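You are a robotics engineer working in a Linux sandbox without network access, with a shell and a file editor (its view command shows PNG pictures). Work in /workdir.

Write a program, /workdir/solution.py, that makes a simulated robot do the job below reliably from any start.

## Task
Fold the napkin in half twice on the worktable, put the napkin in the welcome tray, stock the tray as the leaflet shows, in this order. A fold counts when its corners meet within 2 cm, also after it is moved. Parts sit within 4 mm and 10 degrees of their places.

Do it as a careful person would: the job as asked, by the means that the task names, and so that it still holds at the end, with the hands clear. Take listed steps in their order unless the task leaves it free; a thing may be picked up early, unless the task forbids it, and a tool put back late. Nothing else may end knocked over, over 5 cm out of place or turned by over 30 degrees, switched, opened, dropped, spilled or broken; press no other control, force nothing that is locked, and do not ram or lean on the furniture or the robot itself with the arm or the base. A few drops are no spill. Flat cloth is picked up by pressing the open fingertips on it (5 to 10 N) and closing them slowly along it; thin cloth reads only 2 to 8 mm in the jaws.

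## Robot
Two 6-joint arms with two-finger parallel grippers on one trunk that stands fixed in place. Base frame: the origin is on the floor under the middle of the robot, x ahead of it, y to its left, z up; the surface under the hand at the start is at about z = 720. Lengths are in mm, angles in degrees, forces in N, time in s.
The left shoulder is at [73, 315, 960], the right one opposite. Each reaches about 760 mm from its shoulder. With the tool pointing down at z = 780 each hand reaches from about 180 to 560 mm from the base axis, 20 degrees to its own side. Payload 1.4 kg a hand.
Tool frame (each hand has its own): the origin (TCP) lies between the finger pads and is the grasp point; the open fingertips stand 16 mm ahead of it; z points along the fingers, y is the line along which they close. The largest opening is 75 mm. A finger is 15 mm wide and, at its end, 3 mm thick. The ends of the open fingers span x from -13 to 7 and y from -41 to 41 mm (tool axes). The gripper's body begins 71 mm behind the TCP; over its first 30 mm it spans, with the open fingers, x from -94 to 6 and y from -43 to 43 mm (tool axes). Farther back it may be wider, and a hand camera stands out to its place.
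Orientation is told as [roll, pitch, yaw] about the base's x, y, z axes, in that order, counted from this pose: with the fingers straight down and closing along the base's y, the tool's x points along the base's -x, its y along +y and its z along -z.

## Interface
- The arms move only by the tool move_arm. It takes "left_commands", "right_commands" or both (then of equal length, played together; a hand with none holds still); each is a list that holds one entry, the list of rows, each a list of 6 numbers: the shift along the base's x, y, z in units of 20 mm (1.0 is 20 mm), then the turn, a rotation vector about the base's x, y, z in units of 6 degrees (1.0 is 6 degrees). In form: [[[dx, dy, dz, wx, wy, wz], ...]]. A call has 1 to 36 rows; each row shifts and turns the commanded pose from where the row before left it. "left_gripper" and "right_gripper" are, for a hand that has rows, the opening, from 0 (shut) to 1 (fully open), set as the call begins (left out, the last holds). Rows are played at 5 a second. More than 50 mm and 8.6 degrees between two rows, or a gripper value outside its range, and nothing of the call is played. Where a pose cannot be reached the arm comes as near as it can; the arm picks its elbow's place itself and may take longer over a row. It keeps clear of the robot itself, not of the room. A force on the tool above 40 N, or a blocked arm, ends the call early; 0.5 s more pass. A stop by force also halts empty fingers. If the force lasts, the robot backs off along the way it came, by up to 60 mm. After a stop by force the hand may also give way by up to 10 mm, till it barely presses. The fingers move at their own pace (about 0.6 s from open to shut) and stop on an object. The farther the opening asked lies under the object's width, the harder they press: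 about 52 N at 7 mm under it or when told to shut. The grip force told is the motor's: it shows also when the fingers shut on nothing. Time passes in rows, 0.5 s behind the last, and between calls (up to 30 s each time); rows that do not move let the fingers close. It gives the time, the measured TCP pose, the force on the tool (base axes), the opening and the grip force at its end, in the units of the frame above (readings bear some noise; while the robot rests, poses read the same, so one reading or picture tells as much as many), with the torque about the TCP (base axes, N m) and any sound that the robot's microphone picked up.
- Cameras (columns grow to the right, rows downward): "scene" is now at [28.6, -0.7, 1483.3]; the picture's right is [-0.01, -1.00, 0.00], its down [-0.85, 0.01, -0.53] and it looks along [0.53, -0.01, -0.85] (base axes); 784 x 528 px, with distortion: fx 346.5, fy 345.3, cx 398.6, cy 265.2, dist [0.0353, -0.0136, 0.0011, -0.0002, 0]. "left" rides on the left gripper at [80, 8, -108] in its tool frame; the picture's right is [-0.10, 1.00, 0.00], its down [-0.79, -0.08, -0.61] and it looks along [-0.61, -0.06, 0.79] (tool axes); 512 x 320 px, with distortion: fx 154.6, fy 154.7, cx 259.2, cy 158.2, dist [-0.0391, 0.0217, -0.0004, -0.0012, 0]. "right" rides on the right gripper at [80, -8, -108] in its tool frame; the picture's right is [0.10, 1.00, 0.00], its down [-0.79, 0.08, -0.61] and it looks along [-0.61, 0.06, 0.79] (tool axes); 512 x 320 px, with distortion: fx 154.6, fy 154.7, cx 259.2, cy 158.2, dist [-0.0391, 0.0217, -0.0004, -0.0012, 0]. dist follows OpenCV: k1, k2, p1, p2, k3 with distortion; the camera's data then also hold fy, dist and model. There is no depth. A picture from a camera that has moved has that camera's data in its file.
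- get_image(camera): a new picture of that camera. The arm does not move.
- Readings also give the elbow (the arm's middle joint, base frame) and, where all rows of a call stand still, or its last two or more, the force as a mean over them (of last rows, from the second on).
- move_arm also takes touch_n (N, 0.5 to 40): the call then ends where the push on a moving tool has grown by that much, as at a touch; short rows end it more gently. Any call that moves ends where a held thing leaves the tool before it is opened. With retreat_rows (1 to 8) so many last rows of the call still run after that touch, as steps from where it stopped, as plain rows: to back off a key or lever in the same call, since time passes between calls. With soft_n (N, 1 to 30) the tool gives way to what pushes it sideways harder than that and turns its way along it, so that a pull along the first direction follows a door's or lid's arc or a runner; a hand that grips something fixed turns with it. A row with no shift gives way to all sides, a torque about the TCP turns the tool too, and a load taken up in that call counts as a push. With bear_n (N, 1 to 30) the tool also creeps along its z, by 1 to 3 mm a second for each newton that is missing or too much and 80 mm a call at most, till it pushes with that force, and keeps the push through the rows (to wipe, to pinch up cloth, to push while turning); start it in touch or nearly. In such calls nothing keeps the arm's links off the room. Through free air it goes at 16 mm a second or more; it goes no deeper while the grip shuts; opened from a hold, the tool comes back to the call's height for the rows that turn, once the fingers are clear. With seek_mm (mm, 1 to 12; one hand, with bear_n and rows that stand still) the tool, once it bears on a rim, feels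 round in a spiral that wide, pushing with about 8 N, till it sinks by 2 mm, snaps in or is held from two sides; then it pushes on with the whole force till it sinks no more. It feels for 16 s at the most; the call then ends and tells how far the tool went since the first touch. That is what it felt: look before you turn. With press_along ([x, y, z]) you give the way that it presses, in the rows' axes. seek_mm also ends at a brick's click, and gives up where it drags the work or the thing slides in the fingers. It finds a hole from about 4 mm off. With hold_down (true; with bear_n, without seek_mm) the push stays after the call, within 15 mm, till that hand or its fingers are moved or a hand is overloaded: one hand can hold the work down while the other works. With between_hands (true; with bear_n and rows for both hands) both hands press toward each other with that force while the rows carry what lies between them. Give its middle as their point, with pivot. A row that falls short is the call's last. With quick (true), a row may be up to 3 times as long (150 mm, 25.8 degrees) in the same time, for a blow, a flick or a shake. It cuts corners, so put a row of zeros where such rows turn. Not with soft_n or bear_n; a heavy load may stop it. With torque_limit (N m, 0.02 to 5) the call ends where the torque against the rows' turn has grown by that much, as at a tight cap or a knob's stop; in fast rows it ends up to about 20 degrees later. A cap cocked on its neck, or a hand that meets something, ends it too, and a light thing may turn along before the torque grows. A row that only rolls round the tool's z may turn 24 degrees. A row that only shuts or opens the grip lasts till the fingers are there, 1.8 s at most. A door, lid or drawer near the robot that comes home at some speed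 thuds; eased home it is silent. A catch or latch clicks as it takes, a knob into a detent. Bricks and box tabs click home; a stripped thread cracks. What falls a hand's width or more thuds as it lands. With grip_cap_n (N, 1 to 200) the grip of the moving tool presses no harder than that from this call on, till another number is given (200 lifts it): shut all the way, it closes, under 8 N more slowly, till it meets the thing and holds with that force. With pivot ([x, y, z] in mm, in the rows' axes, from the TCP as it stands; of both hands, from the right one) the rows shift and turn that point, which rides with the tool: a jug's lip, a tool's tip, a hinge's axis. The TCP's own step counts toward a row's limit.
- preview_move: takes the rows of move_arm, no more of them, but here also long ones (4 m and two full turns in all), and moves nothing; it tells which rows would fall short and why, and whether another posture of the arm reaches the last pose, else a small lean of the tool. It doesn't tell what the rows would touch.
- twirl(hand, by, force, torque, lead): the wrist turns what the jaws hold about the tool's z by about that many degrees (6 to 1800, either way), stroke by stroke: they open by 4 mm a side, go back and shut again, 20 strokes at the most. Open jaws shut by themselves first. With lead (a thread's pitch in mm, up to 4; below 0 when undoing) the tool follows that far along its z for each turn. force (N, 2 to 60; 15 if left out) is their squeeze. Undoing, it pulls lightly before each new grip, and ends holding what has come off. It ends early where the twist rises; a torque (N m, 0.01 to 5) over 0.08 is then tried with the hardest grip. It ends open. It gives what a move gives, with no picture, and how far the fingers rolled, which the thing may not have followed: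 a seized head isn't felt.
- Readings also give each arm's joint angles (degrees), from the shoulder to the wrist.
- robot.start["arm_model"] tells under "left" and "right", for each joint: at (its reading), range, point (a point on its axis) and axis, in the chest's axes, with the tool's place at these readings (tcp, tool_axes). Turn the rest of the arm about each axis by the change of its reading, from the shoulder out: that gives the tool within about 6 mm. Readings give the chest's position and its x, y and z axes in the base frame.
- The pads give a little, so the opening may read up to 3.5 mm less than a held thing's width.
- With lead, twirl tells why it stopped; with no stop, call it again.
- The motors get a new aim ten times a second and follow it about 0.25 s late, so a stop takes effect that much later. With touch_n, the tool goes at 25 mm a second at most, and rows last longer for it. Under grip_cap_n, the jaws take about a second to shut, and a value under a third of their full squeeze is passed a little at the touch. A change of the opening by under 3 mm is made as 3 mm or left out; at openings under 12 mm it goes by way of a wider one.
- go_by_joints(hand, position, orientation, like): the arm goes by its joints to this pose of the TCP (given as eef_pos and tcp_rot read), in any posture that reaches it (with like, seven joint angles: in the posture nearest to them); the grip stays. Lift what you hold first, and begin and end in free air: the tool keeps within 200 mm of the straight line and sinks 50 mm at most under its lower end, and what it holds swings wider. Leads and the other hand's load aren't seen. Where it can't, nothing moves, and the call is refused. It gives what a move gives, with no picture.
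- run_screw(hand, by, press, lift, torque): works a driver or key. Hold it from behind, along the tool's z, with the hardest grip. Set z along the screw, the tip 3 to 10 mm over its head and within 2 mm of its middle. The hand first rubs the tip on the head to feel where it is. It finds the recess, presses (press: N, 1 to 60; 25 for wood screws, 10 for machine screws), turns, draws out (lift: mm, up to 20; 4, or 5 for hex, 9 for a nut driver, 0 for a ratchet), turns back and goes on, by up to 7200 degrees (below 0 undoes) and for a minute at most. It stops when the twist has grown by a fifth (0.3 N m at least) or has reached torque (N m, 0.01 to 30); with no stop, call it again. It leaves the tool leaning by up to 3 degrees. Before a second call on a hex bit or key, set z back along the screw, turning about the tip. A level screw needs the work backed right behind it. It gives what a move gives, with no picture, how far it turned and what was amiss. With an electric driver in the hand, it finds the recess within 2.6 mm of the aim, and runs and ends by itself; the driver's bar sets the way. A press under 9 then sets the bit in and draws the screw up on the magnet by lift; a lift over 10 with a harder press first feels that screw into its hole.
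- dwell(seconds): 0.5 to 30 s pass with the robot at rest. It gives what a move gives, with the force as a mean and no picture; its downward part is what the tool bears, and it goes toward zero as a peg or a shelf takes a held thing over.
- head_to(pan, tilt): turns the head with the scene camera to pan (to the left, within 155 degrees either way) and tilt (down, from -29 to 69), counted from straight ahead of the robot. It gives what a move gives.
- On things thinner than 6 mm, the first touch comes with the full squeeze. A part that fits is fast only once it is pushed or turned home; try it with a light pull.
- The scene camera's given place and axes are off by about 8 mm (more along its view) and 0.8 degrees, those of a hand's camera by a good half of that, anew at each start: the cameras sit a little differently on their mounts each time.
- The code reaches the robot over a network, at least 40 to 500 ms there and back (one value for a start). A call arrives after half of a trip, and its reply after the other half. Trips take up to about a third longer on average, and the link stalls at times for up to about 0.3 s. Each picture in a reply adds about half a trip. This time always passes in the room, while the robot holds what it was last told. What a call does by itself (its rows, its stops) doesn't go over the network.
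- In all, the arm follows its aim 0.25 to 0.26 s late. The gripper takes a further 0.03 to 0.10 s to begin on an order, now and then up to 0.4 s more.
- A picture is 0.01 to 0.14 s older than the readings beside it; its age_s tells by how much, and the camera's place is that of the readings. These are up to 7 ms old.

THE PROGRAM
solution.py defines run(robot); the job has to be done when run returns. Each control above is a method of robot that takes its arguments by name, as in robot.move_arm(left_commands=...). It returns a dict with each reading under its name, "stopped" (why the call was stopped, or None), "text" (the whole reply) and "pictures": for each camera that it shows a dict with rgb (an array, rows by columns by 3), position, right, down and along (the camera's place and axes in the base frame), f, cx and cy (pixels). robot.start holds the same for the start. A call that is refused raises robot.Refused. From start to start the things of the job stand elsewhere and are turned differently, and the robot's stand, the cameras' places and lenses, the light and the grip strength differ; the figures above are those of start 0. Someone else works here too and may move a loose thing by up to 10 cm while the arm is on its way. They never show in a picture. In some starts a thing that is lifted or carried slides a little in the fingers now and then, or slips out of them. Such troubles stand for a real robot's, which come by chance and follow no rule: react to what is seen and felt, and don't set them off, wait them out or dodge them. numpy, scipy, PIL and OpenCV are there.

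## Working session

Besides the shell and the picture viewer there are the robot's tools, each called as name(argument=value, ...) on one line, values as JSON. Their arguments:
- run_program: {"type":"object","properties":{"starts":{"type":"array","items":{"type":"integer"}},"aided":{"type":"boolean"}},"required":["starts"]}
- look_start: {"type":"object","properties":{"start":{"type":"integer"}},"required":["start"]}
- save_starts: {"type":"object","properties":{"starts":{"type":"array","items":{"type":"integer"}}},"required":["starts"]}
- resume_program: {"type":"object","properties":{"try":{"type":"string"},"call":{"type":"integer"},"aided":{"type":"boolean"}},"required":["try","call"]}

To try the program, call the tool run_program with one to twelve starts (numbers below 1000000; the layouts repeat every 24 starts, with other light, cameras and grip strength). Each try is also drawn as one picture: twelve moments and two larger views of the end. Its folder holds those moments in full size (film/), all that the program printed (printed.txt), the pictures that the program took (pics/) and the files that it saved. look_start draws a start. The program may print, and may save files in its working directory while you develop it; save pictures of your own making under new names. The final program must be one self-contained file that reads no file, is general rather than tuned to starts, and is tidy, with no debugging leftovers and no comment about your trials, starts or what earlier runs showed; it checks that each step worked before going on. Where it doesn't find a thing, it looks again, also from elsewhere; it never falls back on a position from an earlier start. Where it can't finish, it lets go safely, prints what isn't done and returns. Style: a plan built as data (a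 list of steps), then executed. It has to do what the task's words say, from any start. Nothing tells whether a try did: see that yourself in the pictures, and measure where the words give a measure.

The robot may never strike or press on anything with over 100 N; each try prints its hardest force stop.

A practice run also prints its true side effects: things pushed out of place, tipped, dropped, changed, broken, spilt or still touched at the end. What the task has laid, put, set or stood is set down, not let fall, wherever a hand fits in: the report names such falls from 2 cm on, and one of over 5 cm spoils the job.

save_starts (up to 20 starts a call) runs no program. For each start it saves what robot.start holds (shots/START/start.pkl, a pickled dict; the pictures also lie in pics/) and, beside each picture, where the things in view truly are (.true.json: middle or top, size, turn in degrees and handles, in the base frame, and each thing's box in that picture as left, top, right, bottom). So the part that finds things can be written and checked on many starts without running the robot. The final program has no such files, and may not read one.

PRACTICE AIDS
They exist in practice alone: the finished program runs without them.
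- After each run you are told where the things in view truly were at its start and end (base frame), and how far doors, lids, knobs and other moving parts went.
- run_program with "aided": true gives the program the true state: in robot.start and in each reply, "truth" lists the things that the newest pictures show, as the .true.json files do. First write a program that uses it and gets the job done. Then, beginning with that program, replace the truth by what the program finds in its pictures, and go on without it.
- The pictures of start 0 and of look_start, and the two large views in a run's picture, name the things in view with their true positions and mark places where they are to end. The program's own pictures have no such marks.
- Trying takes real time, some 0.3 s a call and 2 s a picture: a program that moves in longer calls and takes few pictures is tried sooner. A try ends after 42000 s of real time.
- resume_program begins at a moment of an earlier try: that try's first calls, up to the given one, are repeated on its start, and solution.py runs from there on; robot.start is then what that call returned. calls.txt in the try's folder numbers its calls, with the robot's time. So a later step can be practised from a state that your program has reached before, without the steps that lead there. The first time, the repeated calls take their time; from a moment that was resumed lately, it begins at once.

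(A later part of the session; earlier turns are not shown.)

```bash
cd /workdir/dev; cat src/c_arms.py src/d_room.py src/e_tray.py src/k_hands.py | head -c 29000
```

```text
# ---------------------------------------------------------------- the arms

FULL_OPENING = 75.0
TIP = 16.0
SHORT = 'a hand fell short of its way'
# A joint stops this far short of its command, held by friction.
SLACK = np.radians([0.33, 1.12, 0.88, 0.7, 0.56, 0.62])
# In small steps: how far it stops short after turning back, how far it slips on when it does not,
# and the scatter of both.
SLACK_BACK = np.radians([0.24, 1.04, 0.82, 0.62, 0.55, 0.55])
SLIP = np.radians([0.02, 0.03, 0.17, 0.14, 0.08, 0.15])
SCATTER_BACK = np.radians([0.11, 0.33, 0.28, 0.2, 0.14, 0.16])
SCATTER_ON = np.radians([0.11, 0.15, 0.2, 0.2, 0.16, 0.15])
# How far a joint gives way, in radians for a newton millimetre.
GIVE = np.radians([0.72, 0.72, 0.72, 3.0, 3.2, 3.0]) / 1000
# The outlines of the two fingertips in the right hand's picture, in pixels from their apexes,
# and where such an apex is on the tool.
TIP_OUTLINES = [np.array([[-1, 4.3], [-3.2, 4.6], [-6.8, 8.1], [-17.2, 20], [-27.7, 28], [-1.1, 28], [-0.2, 20], [-0.2, 4.6]]),
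                np.array([[1.3, 4.3], [-0.5, 4.6], [-1.8, 8.3], [-3.2, 12.3], [-3.6, 28], [23.3, 28], [15.3, 20], [3.1, 4.6]])]
TIP_APEXES = np.array([[8.4, -38.8, 17.8], [8.4, 38.8, 17.8]])
# Spheres (x, y, z, radius) in the tool's frame: a shut finger, and the rest of the hand with its camera.
FINGER = np.array([[x, r, z, r] for z, back, r in ((14, 2, 2), (7, -8, 2.3), (0, -14, 2.8), (-10, -22, 3.5), (-20, -29, 4.5),
                                                  (-32, -38, 6), (-46, -58, 8), (-60, -80, 11))
                   for x in np.linspace(back, 7 - r, int((7 - back) / (2 * r + 3)) + 2)])
HAND = np.array([[x, y, -87, 17] for x in (-78, -44, -10) for y in (-28, 0, 28)]
                + [[-44, 0, -125, 40], [-66, 0, -166, 42], [-22, 0, -166, 42], [-44, 0, -205, 45]]
                + [[25, 0, -135, 12], [55, 0, -125, 12], [86, 0, -116, 21]])


def find_tip(image, outline, expected):
    """The pixel of a fingertip's apex, dark before a bright ground, and how well it matches."""
    apex = np.array([27 if outline[:, 0].mean() < 0 else 16, 4])
    shape = np.zeros((30 * 8, 44 * 8), np.uint8)
    cv2.fillPoly(shape, [np.round((outline + apex + 0.5) * 8 - 0.5).astype(np.int32)], 255)
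    shape = blur(cv2.resize(shape, (44, 30), interpolation=cv2.INTER_AREA), 0.9)
    u, v = np.round(expected - apex - 14).astype(int)
    score = cv2.matchTemplate(-np.clip(image[v:v + 58, u:u + 72], 70, 160), shape, cv2.TM_CCOEFF_NORMED)
    _, top, _, at = cv2.minMaxLoc(cv2.resize(score, None, fx=10, fy=10, interpolation=cv2.INTER_CUBIC))
    return np.array([u, v]) + apex + (np.array(at) - 4.5) / 10, top


class Arm:
    """One arm: its readings, and what the pictures have taught about where it truly is."""

    def __init__(self, name, start):
        self.name, self.side = name, (1 if name == 'left' else -1)
        self.chain = Chain(start['arm_model'][name], np.array(start['chest position']))
        self.update(start)
        self.lag = np.zeros(6)
        camera = View(start['pictures'][name])
        p, R = self.read
        self.camera = camera.placed(R.T @ (camera.p - p), R.T @ camera.R)
        self.mount = np.zeros(3)
        self.backdrops, self.tips = [], [(None, 0.0)] * 2
        self.fixes = []
        self.weights = None

    def update(self, reply):
        roll, pitch, yaw = reply[self.name + '_tcp_rot']
        self.read = np.array(reply[self.name + '_eef_pos'], float), tool(yaw, -pitch, roll)
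        q = np.radians(reply[self.name + '_joint angles'])[JOINTS]
        exact = self.chain.solve(self.read, -3)
        self.q = exact if exact is not None and np.abs(exact - q).max() < 0.01 else q
        self.opening = reply[self.name + '_opening']
        self.squeeze = reply[self.name + '_finger_force']
        self.force = np.array(reply[self.name + '_contact_force'], float)

    def fit_mount(self, rgb):
        """Shifts the camera on the tool so that the open fingertips are where its pictures show them."""
        self.backdrops.append(rgb[..., 0].astype(np.float32))
        images = self.backdrops[-1], np.percentile(self.backdrops, 85, axis=0).astype(np.float32)
        outlines = TIP_OUTLINES if self.side < 0 else [o * [-1, 1] for o in TIP_OUTLINES[::-1]]
        for i, expected in enumerate(self.camera.project(TIP_APEXES)):
            found = [find_tip(image, outlines[i], expected) for image in images]
            self.tips[i] = max(found + [self.tips[i]], key=lambda tip: tip[1])
        if self.tip_match > 0.8:
            tips = np.array([uv for uv, _ in self.tips])
            self.mount = least_squares(lambda m: np.r_[(self.camera.moved(m).project(TIP_APEXES) - tips).ravel() / 0.3, m / 5],
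                                       np.zeros(3)).x
            self.weights = None

    @property
    def tip_match(self):
        return min(match for _, match in self.tips)

    def _features(self, pose):
        return np.concatenate([pose[0] / 220, pose[1][:, 2] / 0.9, pose[1][:, 0] / 2.0])

    def _plane(self, pose):
        return turn(np.radians(bearing(pose[0] - self.chain.base)) * Z)

    @staticmethod
    def _kernel(a, b):
        d = ((a[:, None] - b[None]) ** 2).sum(-1)
        parts = np.stack([np.ones_like(d), np.exp(-d / 2), np.exp(-d / 0.08)])
        spread = np.array([[6, 7, 0.8]] * 3 + [np.radians([3.5, 1.0, 0.12])] * 3)
        return np.tensordot(spread ** 2, parts, 1)

    def _learn(self):
        """Gaussian-process regression of the true pose's offset from the read one."""
        fixes, offsets, noise = self.fixes[-80:], [], []
        for age, (read, seen, spread) in enumerate(fixes[::-1]):
            R = seen.R @ self.camera.R.T
            lever = -R @ (self.camera.p + self.mount)
            S = self._plane(read).T
            offsets.append(np.r_[S @ (seen.p + lever - read[0]), S @ turn_of(R @ read[1].T)])
            T = np.block([[S, S @ np.cross(np.eye(3), lever).T], [np.zeros((3, 3)), S]])
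            stale = np.r_[[1.0] * 3, np.radians([0.15] * 3)] * min(age, 1)
            noise.append(np.diag(T @ spread @ T.T) * (1 if age else 0.3) + stale ** 2)
        self.places = np.array([self._features(read) for read, _, _ in fixes[::-1]])
        K = self._kernel(self.places, self.places)
        self.weights = np.array([np.linalg.solve(K[k] + np.diag(np.array(noise)[:, k]), np.array(offsets)[:, k])
                                 for k in range(6)])

    def _offset(self, read):
        if not self.fixes:
            return np.zeros(3), np.eye(3)
        if self.weights is None:
            self._learn()
        e = (self._kernel(self._features(read)[None], self.places)[:, 0] * self.weights).sum(1)
        S = self._plane(read)
        return S @ e[:3], turn(S @ e[3:])

    def to_true(self, read):
        shift, spin = self._offset(read)
        return read[0] + shift, spin @ read[1]

    def to_read(self, pose):
        read = pose
        for _ in range(3):
            shift, spin = self._offset(read)
            read = pose[0] - shift, spin.T @ pose[1]
        return read

    @property
    def pose(self):
        return self.to_true(self.read)

    def joints(self, pose, margin=3.0):
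        return self.chain.solve(self.to_read(pose), margin)

    def view_from(self, pose, view):
        return view.placed(pose[0] + pose[1] @ (self.camera.p + self.mount), pose[1] @ self.camera.R)

    def shape(self, q, opening):
        """Spheres that fill the hand and the forearm: their middles and radii."""
        read_p, read_R, P, _ = self.chain.frames(q)
        p, R = self.to_true((read_p, read_R))
        fingers = FINGER + [0, opening / 2, 0, 0]
        hand = np.vstack([fingers, fingers * [1, -1, 1, 1], HAND])
        forearm = P[3] + np.linspace(0, 1, 7)[:, None] * (P[2] - P[3])
        return np.vstack([p + hand[:, :3] @ R.T, forearm]), np.r_[hand[:, 3], [48.0] * 7]

    def along_line(self, *poses):
        """The joints' track for straight moves through the poses."""
        track, a = [self.q], self.pose
        for b in poses:
            n = int(max(norm(b[0] - a[0]) / 20, angle_between(a[1], b[1]) / 6)) + 1
            for t in np.arange(1, n + 1) / n:
                q = self.joints(blend(a, b, t), 4.0 if t < 1 else 1.0)
                if q is not None:
                    track.extend(np.linspace(track[-1], q, int(np.abs(q - track[-1]).max() / 0.2) + 2)[1:])
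            if q is None:
                raise Trouble(f'the {self.name} hand cannot reach {b[0].round()}')
            a = b
        return np.array(track)

    def along_joints(self, *stops):
        """The joints' track for even turns through the given joint angles."""
        track = [self.q]
        for q in stops:
            track.extend(np.linspace(track[-1], q, int(np.abs(q - track[-1]).max() / 0.08) + 2)[1:])
        return np.array(track)

    def effort(self, track, pace):
        """For each point of a track, the rows that it takes to get there."""
        poses = [self.chain.pose(q) for q in track]
        steps = [max(norm(b[0] - a[0]) / pace, angle_between(a[1], b[1]) / min(6.0, 0.3 * pace), 1e-6)
                 for a, b in zip(poses, poses[1:])]
        return np.r_[0, np.cumsum(steps)]

    def commands(self, track, pressing):
        """The joint commands that make the joints follow a track in spite of their friction."""
        lead = self.lag if pressing else np.clip(self.lag, -1.35 * SLACK, 1.35 * SLACK)
        held, commands = track[0].copy(), [track[0] + self.lag]
        for q in track[1:]:
            moving = np.abs(q - held) > np.radians(0.04)
            way = np.sign(q - held)
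            lead = np.where(moving & (way * lead < 0.7 * SLACK), way * SLACK, lead)
            held = np.where(moving, q, held)
            commands.append(np.clip(q + lead, self.chain.low + 0.004, self.chain.high - 0.004))
        return np.array(commands)

    def strain(self, q, force):
        """How far the joint commands must lead for the tool to push with a force."""
        at, _, P, A = self.chain.frames(q)
        return GIVE * (np.cross(A, at - P) @ force)

    def fine_command(self, goal, stiffness):
        """The joint command for a last small correction. Only joints that do more good than harm take part."""
        p, R = self.to_read(goal)
        at, Rat, P, A = self.chain.frames(self.q)
        J = np.vstack([np.cross(A, at - P).T, A.T]) * stiffness[:, None]
        e = np.r_[p - at, turn_of(R @ Rat.T)] * stiffness
        choices = []
        for used in itertools.product((False, True), repeat=6):
            K = J * used
            step = np.linalg.solve(K.T @ K + 300 * np.eye(6), K.T @ e)
            onward = step * self.lag > 0.6 * SLACK_BACK * np.abs(step)
            scatter = K * np.where(onward, SCATTER_ON, SCATTER_BACK)
            choices.append((norm(e - K @ step) ** 2 + 0.7 * (scatter ** 2).sum(), step, onward))
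        _, step, onward = min(choices, key=lambda c: c[0])
        way = np.sign(step)
        back = way * (SLACK_BACK + 0.5 * np.clip(way * self.lag + SLACK_BACK, -0.006, 0.002))
        lead = np.where(onward, self.lag - way * np.minimum(SLIP, 0.5 * np.abs(step)), back)
        return self.q + step + np.where(step == 0, self.lag, lead)


def resampled(track, marks, at):
    return np.array([np.interp(at, marks, column) for column in track.T]).T


def rows_between(poses):
    return np.array([np.r_[(b[0] - a[0]) / 20, np.degrees(turn_of(b[1] @ a[1].T)) / 6] for a, b in zip(poses, poses[1:])])


class Body:
    """The robot: moves in true poses, and pictures with their true cameras."""

    def __init__(self, robot):
        self.robot = robot
        self.left, self.right = Arm('left', robot.start), Arm('right', robot.start)
        self.arms = (self.left, self.right)

    def call(self, control, **arguments):
        try:
            reply = getattr(self.robot, control)(**arguments)
        except self.robot.Refused as refusal:
            raise Trouble(f'{control} was refused: {refusal}')
        if 'left_eef_pos' in reply:
            for arm in self.arms:
                arm.update(reply)
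        return reply

    def picture(self, camera):
        return View(self.call('get_image', camera=camera)['pictures'][camera])

    def play(self, tracks, pace=35.0, rest=1, grips=None, push=None, pressing=False, loaded=False, **options):
        """Plays joint tracks together, at about `pace` mm a row. Returns why they ended early, if they did.

        The force `push` is built up in the rows of `rest`. With `pressing` a push that the hands already exert is kept.
        `loaded` hands may be held back by what they touch.
        """
        efforts = {arm: arm.effort(track, pace) for arm, track in tracks.items()}
        n = int(np.ceil(1.2 * max(e[-1] for e in efforts.values())))
        t = np.linspace(0, 1, n + 1)
        t = np.r_[t - 0.1 * np.sin(2 * np.pi * t) * min(1, 6 / n), np.ones(rest)]
        paths = {arm: resampled(track, efforts[arm], t * efforts[arm][-1]) for arm, track in tracks.items()}
        commands = {arm: arm.commands(path, pressing) for arm, path in paths.items()}
        if push is not None:
            for arm, c in commands.items():
                c[-rest:] += np.linspace(0, 1, rest + 1)[1:, None] * arm.strain(tracks[arm][-1], push)
        while True:
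            rows = {arm: rows_between([arm.chain.pose(q) for q in c]) for arm, c in commands.items()}
            too_long = np.flatnonzero(np.any([(np.linalg.norm(r[:, :3], axis=1) > 2.4) | (np.linalg.norm(r[:, 3:], axis=1) > 1.4)
                                              for r in rows.values()], axis=0))
            if not len(too_long):
                break
            commands = {arm: np.insert(c, too_long + 1, (c[too_long] + c[too_long + 1]) / 2, axis=0) for arm, c in commands.items()}
        count = len(next(iter(rows.values())))
        for part in np.array_split(np.arange(count), (count + 35) // 36):
            arguments = {arm.name + '_commands': [r[part].tolist()] for arm, r in rows.items()}
            arguments.update({arm.name + '_gripper': float(np.clip(g / FULL_OPENING, 0, 1)) for arm, g in (grips or {}).items()})
            reply = self.call('move_arm', **arguments, **options)
            if reply['stopped'] or 'out of reach' in reply['text']:
                for arm in tracks:
                    arm.lag = np.zeros(6)
                return reply['stopped'] or SHORT
        for arm in tracks:
            arm.lag = commands[arm][-1] - arm.q
            if not pressing and not loaded:
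                steps = np.diff(paths[arm][max(n - 4, 0):n + 1], axis=0)
                last = steps.sum(0)
                sure = (np.abs(last) > np.radians(1.0)) & (np.abs(steps).sum(0) < 1.01 * np.abs(last))
                give = np.radians(0.3)
                middle, half = np.where(sure, np.sign(last) * SLACK, 0), np.where(sure, give, SLACK + give)
                arm.lag = np.clip(arm.lag, middle - half, middle + half)
        return None

    def follow(self, tracks, **options):
        """Plays joint tracks that have to run to about their end."""
        why = self.play(tracks, **options)
        if why and (why != SHORT or any(norm(arm.chain.pose(track[-1])[0] - arm.read[0]) > 25 for arm, track in tracks.items())):
            raise Trouble(why)

    def move(self, ways, **options):
        """Straight moves through poses, for one arm or both."""
        self.follow({arm: arm.along_line(*poses) for arm, poses in ways.items()}, **options)

    def settle(self, goals, within=1.0, rounds=4, upright=0.5, degrees=1.5):
        """Small moves until the hands are at their goals. `upright` weighs errors in height."""
        stiffness = np.r_[1, 1, upright, [np.degrees(within / degrees)] * 3]
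        for _ in range(rounds):
            errors = {arm: np.r_[goal[0] - arm.pose[0], turn_of(goal[1] @ arm.pose[1].T)] * stiffness
                      for arm, goal in goals.items()}
            commands = {arm: arm.fine_command(goals[arm], stiffness) for arm, e in errors.items()
                        if max(norm(e[:3]), norm(e[3:])) > within}
            arguments = {}
            for arm, command in commands.items():
                path = np.linspace(arm.q + arm.lag, command, 3)
                if np.abs(path[-1] - path[0]).max() > 1e-4:
                    rows = rows_between([arm.chain.pose(q) for q in path[[0, 1, 2, 2]]])
                    arguments[arm.name + '_commands'] = [rows.tolist()]
            if not arguments:
                return
            stopped = self.call('move_arm', **arguments)['stopped']
            for arm, command in commands.items():
                arm.lag = np.zeros(6) if stopped else np.clip(command - arm.q, -2 * SLACK, 2 * SLACK)

    def grip(self, openings, rows=2, **options):
        arguments = {}
        for arm, opening in openings.items():
            arguments[arm.name + '_commands'] = [[[0.0] * 6] * rows]
            arguments[arm.name + '_gripper'] = float(np.clip(opening / FULL_OPENING, 0, 1))
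        return self.call('move_arm', **arguments, **options)

    def look(self, arm, table, covered):
        """A hand's picture with its true camera. Its match with the map teaches the arm where it is."""
        given = self.picture(arm.name)
        R = given.R @ arm.camera.R.T
        read = given.p - R @ arm.camera.p, R
        if arm.opening > FULL_OPENING - 0.5 and len(arm.backdrops) < 16:
            arm.fit_mount(given.rgb)
        guess = arm.view_from(arm.to_true(read), given)
        settled = len(arm.fixes) > 2
        view, fit, spread = table.locate(guess, covered, not arm.fixes)
        if arm.fixes and fit < 0.6 and not settled:
            view, fit, spread = table.locate(guess, covered, True)
        close = norm(view.p - guess.p) < 25 and angle_between(view.R, guess.R) < 3
        self.last_fit = fit, view, guess, spread
        if fit > 0.62 and (close or not settled or fit > 0.8):
            arm.fixes.append((read, view, spread * (0.3 / (1.1 - fit)) ** -2))
            arm.weights = None
        return arm.view_from(arm.to_true(read), given)
# ---------------------------------------------------------------- solids and clearances


@dataclass
class Solid:
    """A box, or a cylinder along its own z."""
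    centre: np.ndarray
    axes: np.ndarray
    half: np.ndarray
    round: bool = False

    def distance(self, points):
        c = np.abs((points - self.centre) @ self.axes)
        d = np.stack([np.hypot(c[..., 0], c[..., 1]), c[..., 2]], -1) - self.half[1:] if self.round else c - self.half
        return np.linalg.norm(np.maximum(d, 0), axis=-1) + np.minimum(d.max(-1), 0)

    def corners(self):
        return self.centre + (np.array(list(itertools.product((-1, 1), repeat=3))) * self.half) @ self.axes.T


def block(low, high):
    return Solid((np.array(low) + high) / 2, np.eye(3), (np.array(high) - low) / 2)


def furniture(table):
    """The robot's platform and the cabinets beside the table."""
    (near, right), (_, left) = table.low, table.high
    return [block([-300, -420, 600], [170, 420, 862]),
            block([near + 280, left, 600], [1500, 1500, 865]), block([near + 280, -1500, 600], [1500, right, 865])]


def clearance(spheres, solids):
    middles, radii = spheres
    return min([(solid.distance(middles) - radii).min() for solid in solids], default=1e3)


def gap_between(a, b):
    return (np.linalg.norm(a[0][:, None] - b[0][None], axis=-1) - a[1][:, None] - b[1][None]).min()


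def hidden(view, table, solids):
    """The cells of the map that solids hide from a camera."""
    mask = np.zeros(table.known.shape, np.uint8)
    for solid in solids:
        d = solid.corners() - view.p
        cells = ((view.p + d * (TABLE_Z - view.p[2]) / d[:, 2:])[:, :2] - table.low) / CELL
        cv2.fillConvexPoly(mask, cv2.convexHull(np.round(cells[:, ::-1]).astype(np.int32)), 1)
    return mask > 0
# ---------------------------------------------------------------- the tray

TRAY_HALF = np.array([114.0, 178.0])
RIM = 8.0
RIM_Z = 748.0
BED_Z = 726.0
BED_LONG = 214.0


@dataclass
class Tray:
    """The welcome tray. In its own axes x runs along the rack's rows and y points to the rack."""
    centre: np.ndarray
    yaw: float

    @property
    def axes(self):
        return turn(np.radians(self.yaw) * Z)

    def at(self, x, y, z):
        return at_height(self.centre + self.axes @ [x, y, 0], z)

    @property
    def bed(self):
        return self.at(0, RIM + BED_LONG / 2 - TRAY_HALF[1], BED_Z)

    def solids(self):
        w, h = TRAY_HALF
        boxes = [(-w, RIM - w, -h, h), (w - RIM, w, -h, h), (-w, w, -h, RIM - h), (-w, w, RIM + BED_LONG - h, h)]
        return [Solid(self.at((a + b) / 2, (c + d) / 2, (TABLE_Z + RIM_Z) / 2), self.axes, np.array([b - a, d - c, RIM_Z - TABLE_Z]) / 2)
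                for a, b, c, d in boxes]
# ---------------------------------------------------------------- moving about

# The point of the shut fingers that touches the table.
NIB = np.array([5.0, 0.0, 13.0])
TRAVEL_Z = 880.0
ARM_GAP = 36.0


def nib_of(pose):
    return pose[0] + pose[1] @ NIB


def by_nib(point, R):
    return point - R @ NIB, R


class Worker:
    """The robot at its table: pictures, and ways through the room."""

    def __init__(self, robot):
        self.body = Body(robot)
        self.left, self.right = self.arms = self.body.arms
        self.head = self.table = self.covered = None

    def solids(self):
        return furniture(self.table) + self.things() if self.table else []

    def other(self, arm):
        return self.right if arm is self.left else self.left

    def leaned(self, arm, point, R, margin=7.0, least=-30, room=-1e3):
        """The pose with the nib at a point, leaned outward from `R` as little as reach and room allow."""
        axis = np.cross(unit(flat(point) - arm.chain.base), Z)
        for lean in sorted(range(least, 90, 5), key=abs):
            pose = by_nib(point, turn(np.radians(lean) * axis) @ R)
            q = arm.joints(pose, margin=margin)
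            if q is not None and (room < 0 or clearance(arm.shape(q, 30), self.solids()) > room):
                return pose
        raise Trouble(f'the {arm.name} hand cannot reach {point.round()}')

    @staticmethod
    def gap(poses, opening):
        """How far hands at these poses are from each other."""
        shapes = [arm.shape(arm.joints(pose, margin=1), opening) for arm, pose in poses.items()]
        return gap_between(*shapes) if len(shapes) > 1 else np.inf

    def raised(self, arm, pose, by):
        try:
            return self.leaned(arm, nib_of(pose) + by * Z, pose[1], 5.0, room=10.0)
        except Trouble:
            return self.leaned(arm, nib_of(pose) + by * Z, pose[1], 3.0)

    def tracks_apart(self, tracks):
        """Whether the arms keep clear of each other when they follow these tracks together."""
        shapes = []
        for arm in self.arms:
            track = tracks.get(arm, np.array([arm.q, arm.q]))
            marks = arm.effort(track, 40)
            shapes.append([arm.shape(q, arm.opening) for q in resampled(track, marks, np.linspace(0, marks[-1], 16))])
        gaps = [gap_between(*two) for two in zip(*shapes)]
        return min(gaps) > min(ARM_GAP + 12, gaps[0], gaps[-1]) - 4

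    def way_over(self, arm, goal, aside):
        """A joint track to a pose, over everything that stands on the table, that comes in from `aside` mm to the arm's side."""
        ends = [arm.pose, goal] + [self.leaned(arm, nib_of(goal) + aside * arm.side * Y, goal[1], 3.0)] * (aside > 0)
        for extra in (0, 40, 80, 130, 180):
            start, end, *beside = [self.raised(arm, pose, max(TRAVEL_Z + extra - nib_of(pose)[2], 0)) for pose in ends]
            over = arm.along_joints(*[arm.joints(pose, margin=1) for pose in (start, *beside, end)])
            if min(clearance(arm.shape(q, FULL_OPENING), self.solids()) for q in over[min(2, len(over) - 1)::2]) > 12:
                break
        down = [arm.joints(blend(end, goal, t), margin=1) for t in (0.5, 1)]
        return arm.along_joints(*over[1:], *[q for q in down if q is not None])

    def travel(self, goals, grips=None):
        """Takes hands to poses by their joints."""
        low = [arm for arm in goals if nib_of(arm.pose)[2] < TRAVEL_Z - 15]
        if low:
            self.body.move({arm: [self.raised(arm, arm.pose, TRAVEL_Z - nib_of(arm.pose)[2])] for arm in low}, rest=0)
        for aside in (0, 80, 160):
            tracks = {arm: self.way_over(arm, goal, aside) for arm, goal in goals.items()}
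            if self.tracks_apart(tracks):
                return self.body.follow(tracks, pace=40, grips=grips)
            for a, b in itertools.permutations(goals, 2):
                if self.tracks_apart({a: tracks[a]}) and self.tracks_apart({a: tracks[a][[-1, -1]], b: tracks[b]}):
                    for arm in (a, b):
                        self.body.follow({arm: tracks[arm]}, pace=40, grips=grips and {arm: grips[arm]})
                    return None
        self.body.move({arm: [self.leaned(arm, nib_of(arm.pose) + 120 * arm.side * Y, arm.pose[1], 3.0)] for arm in goals})
        self.body.follow({arm: self.way_over(arm, goal, 160) for arm, goal in goals.items()}, pace=40, grips=grips)

    def park(self, *arms):
        """Takes hands out of the head's view of the table."""
        goals = {arm: (np.array([150, arm.side * 555, 1000.0]), tool(arm.side * 70, 10)) for arm in arms or self.arms}
        goals = {arm: goal for arm, goal in goals.items() if norm(goal[0] - arm.pose[0]) > 40}
        if goals:
            self.travel(goals)

    def overview(self):
        return self.body.picture('scene').placed(self.head.p, self.head.R)

    def look(self, arm):
        return self.body.look(arm, self.table, self.covered)
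```

```bash
cd /workdir/dev; cat src/m_napkin.py | head -c 29000
```

```text
# ---------------------------------------------------------------- handling the napkin

HALF = NAPKIN / 2
RIDGE_INSET = 17.0
RIDGE_OPENING = 44.0
PRESS = 8.0
P = dict(aop=44, ain=15, bop=36, bin=17, z=9, h=60, fwd=10, blift=14, wide=6, side=-1, drag=250, knee=0.72, hang=122,
         sweep=30, sop=56, lift=150, along=72, edge=1, inset=24)


@dataclass
class Pinch:
    """Where the fingertips meet the cloth, and the hand's yaw, opening and lean there."""
    point: np.ndarray
    yaw: float
    opening: float = 50.0
    lean: float = 0.0
    cost: float = 0.0

    @property
    def pose(self):
        return by_nib(self.point, tool(self.yaw, self.lean))


@dataclass
class Lay:
    """A planned lift of the napkin through the stops of `rise`, and its way down through the points of `slope`.

    A stop gives, for each hand, the point of its nib and its orientation. `across` points from the right hand to the left.
    """
    pinches: dict
    rise: list
    across: np.ndarray
    widest: float
    slope: list

    def stop(self, middle, span):
        return {arm: (middle + arm.side * span / 2 * self.across, R) for arm, (_, R) in self.rise[-1].items()}


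def slope(start, end, hanging):
    """The way down for cloth that hangs this far under the fingers, so that it trails behind them from its first touch."""
    return [start + (end - start) * t + height * Z
            for t, height in ((0, hanging + 45), (0, hanging + 15), (0.42, P['knee'] * hanging), (0.88, 0.1 * hanging + 4), (1, 6))]


class ClothWork(Worker):
    """Pinching, hanging and laying cloth."""

    grips = ()

    def see_cloth(self):
        self.park()
        view = self.overview()
        self.table.add(view, self.covered)
        uv = view.project(self.table.points)
        cloth = find_cloth(view, self.table, grow(hidden(view, self.table, self.things()), 1))
        wood = grow(bare_wood(sample(view.rgb.astype(np.float32), uv), view.shows(uv)), 2)
        self.free = (wood | grow(cloth.mask, 5)) & ~self.covered
        return cloth

    def is_free(self, middle, way, long, wide):
        d = (self.table.points[::3, ::3] - middle) @ np.array([way, np.cross(Z, way)]).T
        inside = (np.abs(d) < [long / 2, wide / 2]).all(-1)
        return (inside & ~self.free[::3, ::3]).sum() < 4

    def pinch_options(self, arm, wish, spread, leans):
        """Pinches like the wished one that an arm can make with both fingertips on the table, each with the arm's shape."""
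        options, out = [], bearing(wish.point - arm.chain.base)
        for change, flip in itertools.product(range(-spread, spread + 1, 10), (0, 180)):
            yaw, last = out + wrap(wish.yaw + change + flip - out), None
            for lean in sorted(leans, key=abs) if abs(yaw - out) < (90 if spread > 20 else 130) else []:
                if spread > 20 and last is not None and lean < last + 15:
                    continue
                cost = (change / (5 + spread / 4)) ** 2 + (lean / 35) ** 2 + (lean / 36) ** 6 + (abs(yaw - out) / 100) ** 4
                pinch = replace(wish, yaw=yaw, lean=lean, cost=cost)
                q = arm.joints(shifted(pinch.pose, -8 * Z), margin=9)
                if q is not None and clearance(arm.shape(q, wish.opening), self.solids()) > 5:
                    last = lean
                    options.append((pinch, arm.shape(q, wish.opening)))
        return options

    def choose_pinches(self, wishes, spread, leans=range(-25, 41, 5)):
        """The best pinches like the wished ones that the hands can make together."""
        options = [self.pinch_options(arm, wish, spread, leans) for arm, wish in wishes.items()]
        best, least = None, np.inf
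        for choice in sorted(itertools.product(*options), key=lambda c: sum(pinch.cost for pinch, _ in c)):
            pinches, shapes = zip(*choice)
            cost = sum(pinch.cost for pinch in pinches)
            if cost > least:
                break
            gap = gap_between(*shapes) if len(shapes) > 1 else np.inf
            cost += 0.2 * max(ARM_GAP + 12 - gap, 0)
            if gap > ARM_GAP and cost < least:
                best, least = dict(zip(wishes, pinches)), cost
        return best

    def holding(self, stop, margins=(11.0,)):
        """Poses for a stop, leaned as reach and room need it."""
        for margin, gap, least in itertools.product(margins, (ARM_GAP + 10, ARM_GAP), (-30, 10, 20, 30, 40)):
            try:
                poses = {arm: self.leaned(arm, point, R, margin, least, margin - 5) for arm, (point, R) in stop.items()}
            except Trouble:
                continue
            if self.gap(poses, 5) > gap - 11 + margin:
                return poses
        raise Trouble('the hands cannot hold the napkin there')

    def carry(self, stops, **options):
        poses = [self.holding(stop, (11.0, 7.0, 3.0)) for stop in stops]
        self.body.move({arm: [p[arm] for p in poses] for arm in stops[0]}, **options)

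    def approach(self, pinches):
        """Brings open fingertips to just above the cloth. Returns the poses in which they will touch it."""
        self.travel({arm: self.raised(arm, pinch.pose, 70) for arm, pinch in pinches.items()},
                    {arm: pinch.opening for arm, pinch in pinches.items()})
        for arm in pinches:
            self.look(arm)
        poses = {arm: self.leaned(arm, pinch.point, pinch.pose[1], 6.0) for arm, pinch in pinches.items()}
        hover = {arm: shifted(pose, 12 * Z) for arm, pose in poses.items()}
        self.body.move({arm: [pose] for arm, pose in hover.items()}, pace=18)
        self.body.settle(hover, within=1.2, rounds=3, degrees=1.0)
        return poses

    def press(self, poses):
        self.body.move({arm: [shifted(pose, -2 * Z)] for arm, pose in poses.items()}, pace=8, rest=3, push=-PRESS * Z, pressing=True)
        HOOK('pressed', poses)

    def shut(self, arms):
        if self.body.grip({arm: 0 for arm in arms}, rows=8, grip_cap_n=60)['stopped']:
            raise Trouble('the fingers jammed on the table')
        HOOK('shut')

    def pinch(self, pinches):
        poses = self.approach(pinches)
        self.press(poses)
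        self.shut(poses)
        self.body.move({arm: [self.raised(arm, pose, 25)] for arm, pose in poses.items()}, pace=15)

    def check_held(self, arms):
        if not all(0.6 < arm.opening < 20 for arm in arms):
            raise Trouble('the napkin is not in the fingers')

    def let_go(self, arms, opening=30):
        if arms:
            self.grips = [nib_of(arm.pose) for arm in arms]
            self.body.grip({arm: opening for arm in arms}, rows=3)
            self.body.move({arm: [self.raised(arm, arm.pose, 35), self.raised(arm, shifted(arm.pose, 20 * arm.side * Y), 70)]
                            for arm in arms}, pace=20, rest=0)

    def stretch(self, lay):
        """Moves the hands apart till the cloth between them is taut. Returns how far apart they are."""
        def span():
            return (nib_of(self.left.pose) - nib_of(self.right.pose)) @ lay.across

        top = np.mean([point for point, _ in lay.rise[-1].values()], axis=0)
        while span() < lay.widest - 6:
            before, step = span(), min(lay.widest / 9, lay.widest - span())
            self.carry([lay.stop(top, before + step)], pace=10, pressing=True)
            self.check_held(self.arms)
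            if span() < before + 0.5 * step:
                break
        return span()

    def plan_lay(self, pinches, slope, across, widest=0.0, follow=None):
        """How to lift the napkin and draw it down a slope, with the hands abreast along `across`.

        The hands turn by the share `follow` of the cloth's turn; without it they turn as suits their reach.
        """
        middle = np.mean([pinch.point for pinch in pinches.values()], axis=0)
        top = at_height((middle + slope[0]) / 2, slope[0][2])
        line = sum(arm.side * (pinch.point - middle) for arm, pinch in pinches.items())
        spin = wrap(bearing(across) - bearing(line)) if widest else 0.0
        span = widest and np.clip(0.95 * norm(line), min(160, widest - 8), widest - 8)
        for share in (follow,) if follow else (1.0, 0.6, 0.2):
            rise = [{} for _ in range(4)]
            for arm, pinch in pinches.items():
                yaw, lean = pinch.yaw + share * spin, pinch.lean
                if not follow:
                    yaw, lean = -arm.side * share * np.clip(-arm.side * (pinch.yaw + spin), -35, 110), 0
                for stop, t, up in zip(rise, (0.1, 0.4, 0.7, 1), (0.45, 0.75, 0.9, 1)):
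                    aside = arm.side * (norm(line) + t * (span - norm(line))) / 2 * heading(bearing(line) + t * spin)
                    stop[arm] = (middle + (top - middle) * [t, t, up] + aside,
                                 tool(pinch.yaw + t * (yaw - pinch.yaw), pinch.lean + t * (lean - pinch.lean)))
            lay = Lay(pinches, rise, heading(bearing(line) + spin), widest, slope)
            try:
                for stop in [lay.stop(point, apart) for point in slope[::-1] + [top] for apart in {span, widest}] + rise:
                    self.holding(stop)
                return lay
            except Trouble:
                continue
        return None

    def lay(self, lay, take=None):
        """Takes hold of the napkin, hangs it and lays it down again."""
        HOOK('plan', lay.pinches)
        arms = list(lay.pinches)
        try:
            (take or self.pinch)(lay.pinches)
            self.check_held(arms)
            self.carry(lay.rise, pace=22)
            self.check_held(arms)
            span = self.stretch(lay) - lay.widest / 80 if lay.widest else 0
            self.carry([lay.stop(point, span) for point in lay.slope[:2]], pace=22, rest=4, loaded=True)
            HOOK('hang')
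            self.carry([lay.stop(point, span) for point in lay.slope[2:]], pace=20, loaded=True)
            HOOK('down')
        except Trouble:
            self.sink([arm for arm in arms if 0.6 < arm.opening < 20])
            raise
        finally:
            self.let_go([arm for arm in arms if arm.opening < 20 or nib_of(arm.pose)[2] < TABLE_Z + 40])

    def sink(self, arms):
        """Takes hands that still hold cloth down to the middle of the free table, if they can get there."""
        try:
            if arms and max(nib_of(arm.pose)[2] for arm in arms) > TABLE_Z + 45:
                place, middle = self.free_places()[0], np.mean([nib_of(arm.pose) for arm in arms], axis=0)
                self.carry([{arm: (at_height(place + nib_of(arm.pose) - middle, z), arm.pose[1]) for arm in arms}
                            for z in (middle[2], TABLE_Z + 20)], pace=25, loaded=True)
        except Trouble:
            pass

    def free_places(self):
        """Middles of free patches of table for the open napkin, the roomiest and handiest first."""
        wish, found = np.array([self.table.low[0] + 168, 0, TABLE_Z]), []
        taken = np.pad(~self.free, 1, constant_values=True).astype(np.float32)
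        for spare in (120, 100, 80, 60, 40, 20, 0, -20, -40):
            cells = ((NAPKIN + np.array([spare, min(spare, 30)])) / CELL).astype(int)
            blocked = cv2.boxFilter(taken, -1, tuple(cells), normalize=False, borderType=cv2.BORDER_REPLICATE)[1:-1, 1:-1]
            places = self.table.points[blocked < 25]
            if len(places):
                cost = np.linalg.norm((places - wish) * [3, 1, 1], axis=1) - spare - min(spare, 40)
                found.append((cost.min(), places[cost.argmin()]))
        if not found:
            raise Trouble('there is no room for the napkin on the table')
        return [place for _, place in sorted(found, key=lambda f: f[0])]


class NapkinWork(ClothWork):
    """Spreading and folding the napkin."""

    def long_slope(self, end, way, length):
        """A slope that starts as far back as there is room."""
        room = end[0] - max(self.table.low[0] - 45, 185) if way[0] > 0 else self.table.low[0] + 345 - end[0]
        start = end - way * min(room / abs(way[0]), 1.4 * length)
        return [start + (length + 60) * Z, start + (length + 15) * Z, (start + end) / 2 + (length / 2 + 10) * Z, end + 5 * Z]

    def was_held(self, bend):
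        return any(norm(flat(bend.point - grip)) < 65 for grip in self.grips)

    def two_hand_spreads(self, cloth):
        """Lays that take the napkin by the ends of a hem and draw it out with that hem in front."""
        choices = []
        for merit, start, end in cloth.hems()[:8] if cloth.area > 0.3 * NAPKIN ** 2 else cloth.far_sides():
            if min(start.hold[0][0], end.hold[0][0]) > self.table.low[0] + 15:
                merit -= 250 * (self.was_held(start) and self.was_held(end))
                for side, bends in ((1, (end, start)), (-1, (start, end))):
                    spin = abs(wrap(90 * side - bearing(end.point - start.point)))
                    if spin < 125:
                        choices.append((merit - 0.2 * spin + 25 * side, side, bends))
        for _, side, bends in sorted(choices, key=lambda choice: -choice[0])[:6]:
            pinches = self.choose_pinches({arm: Pinch(*bend.hold) for arm, bend in zip(self.arms, bends)}, 80)
            for place in self.free_places()[:3] if pinches else []:
                yield self.plan_lay(pinches, self.long_slope(place + side * (HALF - 8) * X, side * X, NAPKIN - 14), Y, NAPKIN - 8)

    def one_hand_spreads(self, cloth):
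        """Lays that take the napkin by a sharp tip and draw it out along the diagonal."""
        bends = [bend for bend in cloth.bends() if bend.hold[0][0] > self.table.low[0] + 15]
        for bend in sorted(bends, key=lambda bend: bend.angle - 60 * cloth.squareness(bend) + 80 * self.was_held(bend))[:4]:
            for arm in sorted(self.arms, key=lambda arm: -arm.side * bend.point[1]):
                pinches = self.choose_pinches({arm: Pinch(*bend.hold)}, 80)
                way = heading(45 * arm.side)
                for place in self.free_places()[:3] if pinches else []:
                    yield self.plan_lay(pinches, self.long_slope(place + 160 * way, way, 1.15 * NAPKIN), Y)

    def spread_once(self, cloth, one_hand=False):
        """Takes some of the folds out of the napkin by hanging it."""
        two, one = self.two_hand_spreads(cloth), self.one_hand_spreads(cloth)
        self.lay(first(itertools.chain(one, two) if one_hand else itertools.chain(two, one), 'the napkin offers no place to take it by'))

    def in_order(self, cloth):
        """The napkin's corners, counter-clockwise, with the side that was last held between the second and the third."""
        corners = cloth.corners()
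        k = np.linalg.norm((corners + np.roll(corners, -1, axis=0)) / 2 - np.mean(self.grips, axis=0), axis=1).argmin()
        return np.roll(corners, 1 - k, axis=0)

    def lies_open(self, cloth):
        a, b, c, d = self.in_order(cloth)
        return (cloth.area > 0.9 * NAPKIN ** 2 and abs(norm(a - d) - NAPKIN) < 10 and min(norm(b - a), norm(c - d)) > NAPKIN - 22
                and abs(unit(b - a + c - d)[0]) > 0.85)

    def strip_pinches(self, closed, opened):
        """Pinches at both ends of the line that runs across a strip's middle, from its closed edge to its open one."""
        along = unit(opened - closed)
        wishes = [Pinch(closed + P['ain'] * along, bearing(along), P['aop']), Pinch(opened - P['bin'] * along, bearing(along), P['bop'])]
        return self.choose_pinches(dict(zip(self.arms[::-1] if along[1] > 0 else self.arms, wishes)), 0, range(24, 43, 3))

    def first_folds(self, left, right):
        """Lays that take the open napkin by the ends of its middle line, so that its halves hang side by side.

        The strip comes to lie lengthwise in front of the robot.
        """
        along, choices = unit(right - left), []
        pinches = self.choose_pinches({self.left: Pinch(left + RIDGE_INSET * along, bearing(along), RIDGE_OPENING),
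                                       self.right: Pinch(right - RIDGE_INSET * along, bearing(along), RIDGE_OPENING)}, 0)
        for spin, side, x, y in itertools.product((-90, -75, -60, 60, 75, 90), (1, -1), range(160, 250, 20), range(-160, 161, 20)):
            across, place = heading(90 + spin), np.array([self.table.low[0] + x, y, TABLE_Z])
            way = side * np.cross(across, Z)
            for follow in (0.9, 0.7, 0.5) if x > HALF * (abs(across[0]) + abs(across[1]) / 2) + 8 else ():
                cost = (y / 100) ** 2 + ((place[0] - 420) / 80) ** 2 + (across[1] / 0.6) ** 2 + ((1 - follow) * spin / 22) ** 2
                choices.append((cost, across, way, place + HALF / 2 * way, follow))
        for _, across, way, end, follow in sorted(choices, key=lambda choice: choice[0]) if pinches else []:
            if self.is_free(end - 88 * way, way, 215, NAPKIN + 16):
                lay = self.plan_lay(pinches, slope(end - 215 * way, end, HALF - 10), across, norm(right - left) - 2 * RIDGE_INSET + 10, follow)
                if lay and any(self.second_folds(end, end - HALF * way)):
                    HOOK('note', (bearing(across), follow))
                    yield lay

    def second_folds(self, closed, opened):
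        """Lays that take the strip by the ends of the line across its middle."""
        pinches = self.strip_pinches(closed, opened)
        if pinches:
            line = pinches[self.left].point - pinches[self.right].point
            near, y = self.table.low[0], (closed + opened)[1] / 2
            for side, x, aside, across in itertools.product((P['side'], -P['side']), (55, 85, 115), (0, 30, -30), (Y, unit(line))):
                way = side * np.cross(across, Z)
                end = np.array([max(near + x, 245 + x) if side < 0 else min(near + 355 - x, 640 - x), y + aside, TABLE_Z])
                drag = min(P['drag'], near + 325 - end[0]) if side < 0 else P['drag']
                if drag > 190 and self.is_free(end - 95 * way, way, 210, HALF + 30):
                    yield self.plan_lay(pinches, slope(end - drag * way, end, P['hang']), across, norm(line) + P['wide'], 1.0)

    def tent(self, pinches):
        """Takes a ridge across a strip. One hand lifts the closed edge; the other guides the rising ridge, then clamps it."""
        lifter, guide = pinches
        poses = self.approach(pinches)
        self.press({lifter: poses[lifter]})
        self.shut([lifter])
        self.body.settle({guide: shifted(poses[guide], P['z'] * Z)}, upright=1.5, rounds=3)
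        inward = unit(pinches[guide].point - pinches[lifter].point)
        self.body.move({lifter: [shifted(poses[lifter], P['h'] * Z + P['fwd'] * inward)]}, pace=10)
        self.check_held([lifter])
        HOOK('tent')
        self.body.move({guide: [shifted(poses[guide], (P['z'] + P['blift']) * Z)]}, pace=8, loaded=True)
        self.shut([guide])

    def fold_once(self, cloth):
        a, b, c, d = self.in_order(cloth)
        ends = [a + HALF * unit(b - a), d + HALF * unit(c - d)]
        across = unit(b - a + c - d)
        phases = [cloth.phase(end, across) for end in ends]
        border = np.sign(np.sin(2 * np.pi * np.array(phases) / CHECK).sum()) * CHECK / 4
        HOOK('note', ('snap', [round(wrap(border - phase, CHECK), 1) for phase in phases]))
        if P['snap']:
            ends = [end + wrap(border - phase, CHECK) * across for end, phase in zip(ends, phases)]
        self.lay(first(self.first_folds(*sorted(ends, key=lambda end: -end[1])), 'there is no room to fold the napkin'))

    def fold_again(self, cloth):
        a, b, c, d = self.in_order(cloth)
        self.lay(first(self.second_folds((b + c) / 2, (a + d) / 2), 'there is no room to fold the napkin again'), self.tent)

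    def sweep(self, arm, pinch, inward):
        """Takes all layers at an edge: one finger presses on the cloth, the other gathers the edge against it."""
        poses = self.approach({arm: pinch})
        self.press(poses)
        self.body.move({arm: [shifted(arm.pose, P['shift'] * inward)]}, pace=6, pressing=True)
        self.shut([arm])
        self.body.move({arm: [self.raised(arm, arm.pose, 25)]}, pace=12)
        self.check_held([arm])

    def put_in_tray(self, cloth, tray):
        """Takes the folded napkin by its closed edge and draws it over the rim into the tray."""
        arm, corners = self.right, self.in_order(cloth)
        if norm(corners[2] - self.grips[0]) < norm(corners[1] - self.grips[0]):
            corners = corners[::-1]
        side, centre, end, _ = corners
        for along, inward in [(unit(end - centre), unit(side - centre)), (unit(side - centre), unit(end - centre))][::P['edge']]:
            inward = unit(inward - (inward @ along) * along)
            wish = Pinch(centre + P['along'] * along + (P['sweep'] - P['sop'] / 2) * inward, bearing(along), P['sop'])
            pinches = self.choose_pinches({arm: wish}, 0, range(-25, 36, 5))
            if pinches:
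                break
        pinch = first([pinches], 'the folded napkin is out of reach')[arm]
        HOOK('note', ('edge', 2 if along @ unit(end - centre) > 0.9 else 1))
        choices = []
        for k in range(4):
            way = heading(tray.yaw + 90 * k)
            end = tray.bed + 76 * way
            spin = wrap(bearing(way) - bearing(-inward))
            for spin in (spin, spin - np.sign(spin) * 360):
                R = tool(pinch.yaw + spin)
                down = [{arm: (point, R)} for point in slope(end - P['tdrag'] * way, end, P['thang'])]
                start, top = at_height(pinch.point, TABLE_Z + P['lift']), down[0][arm][0]
                up = [{arm: (start + t * (top - start), tool(pinch.yaw + t * spin))} for t in np.linspace(0, 0.8, 5)]
                try:
                    poses = [self.holding(stop, (7.0,))[arm] for stop in up + down]
                    choices.append((sum(angle_between(pose[1], stop[arm][1]) for pose, stop in zip(poses, up + down)) + 0.2 * abs(spin), up, down))
                except Trouble:
                    continue
        _, up, down = first(sorted(choices, key=lambda choice: choice[0]), 'the tray is out of reach')
        HOOK('plan', {arm: pinch})
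        try:
            self.sweep(arm, pinch, inward)
            self.carry(up + down[:2], pace=18, rest=4)
            self.check_held([arm])
            HOOK('hang')
            self.carry(down[2:], pace=18, loaded=True)
            HOOK('down')
        finally:
            self.let_go([arm], 26)

P.update(snap=0, shift=20, tdrag=220, thang=130)
HOOK=lambda *a: None
```

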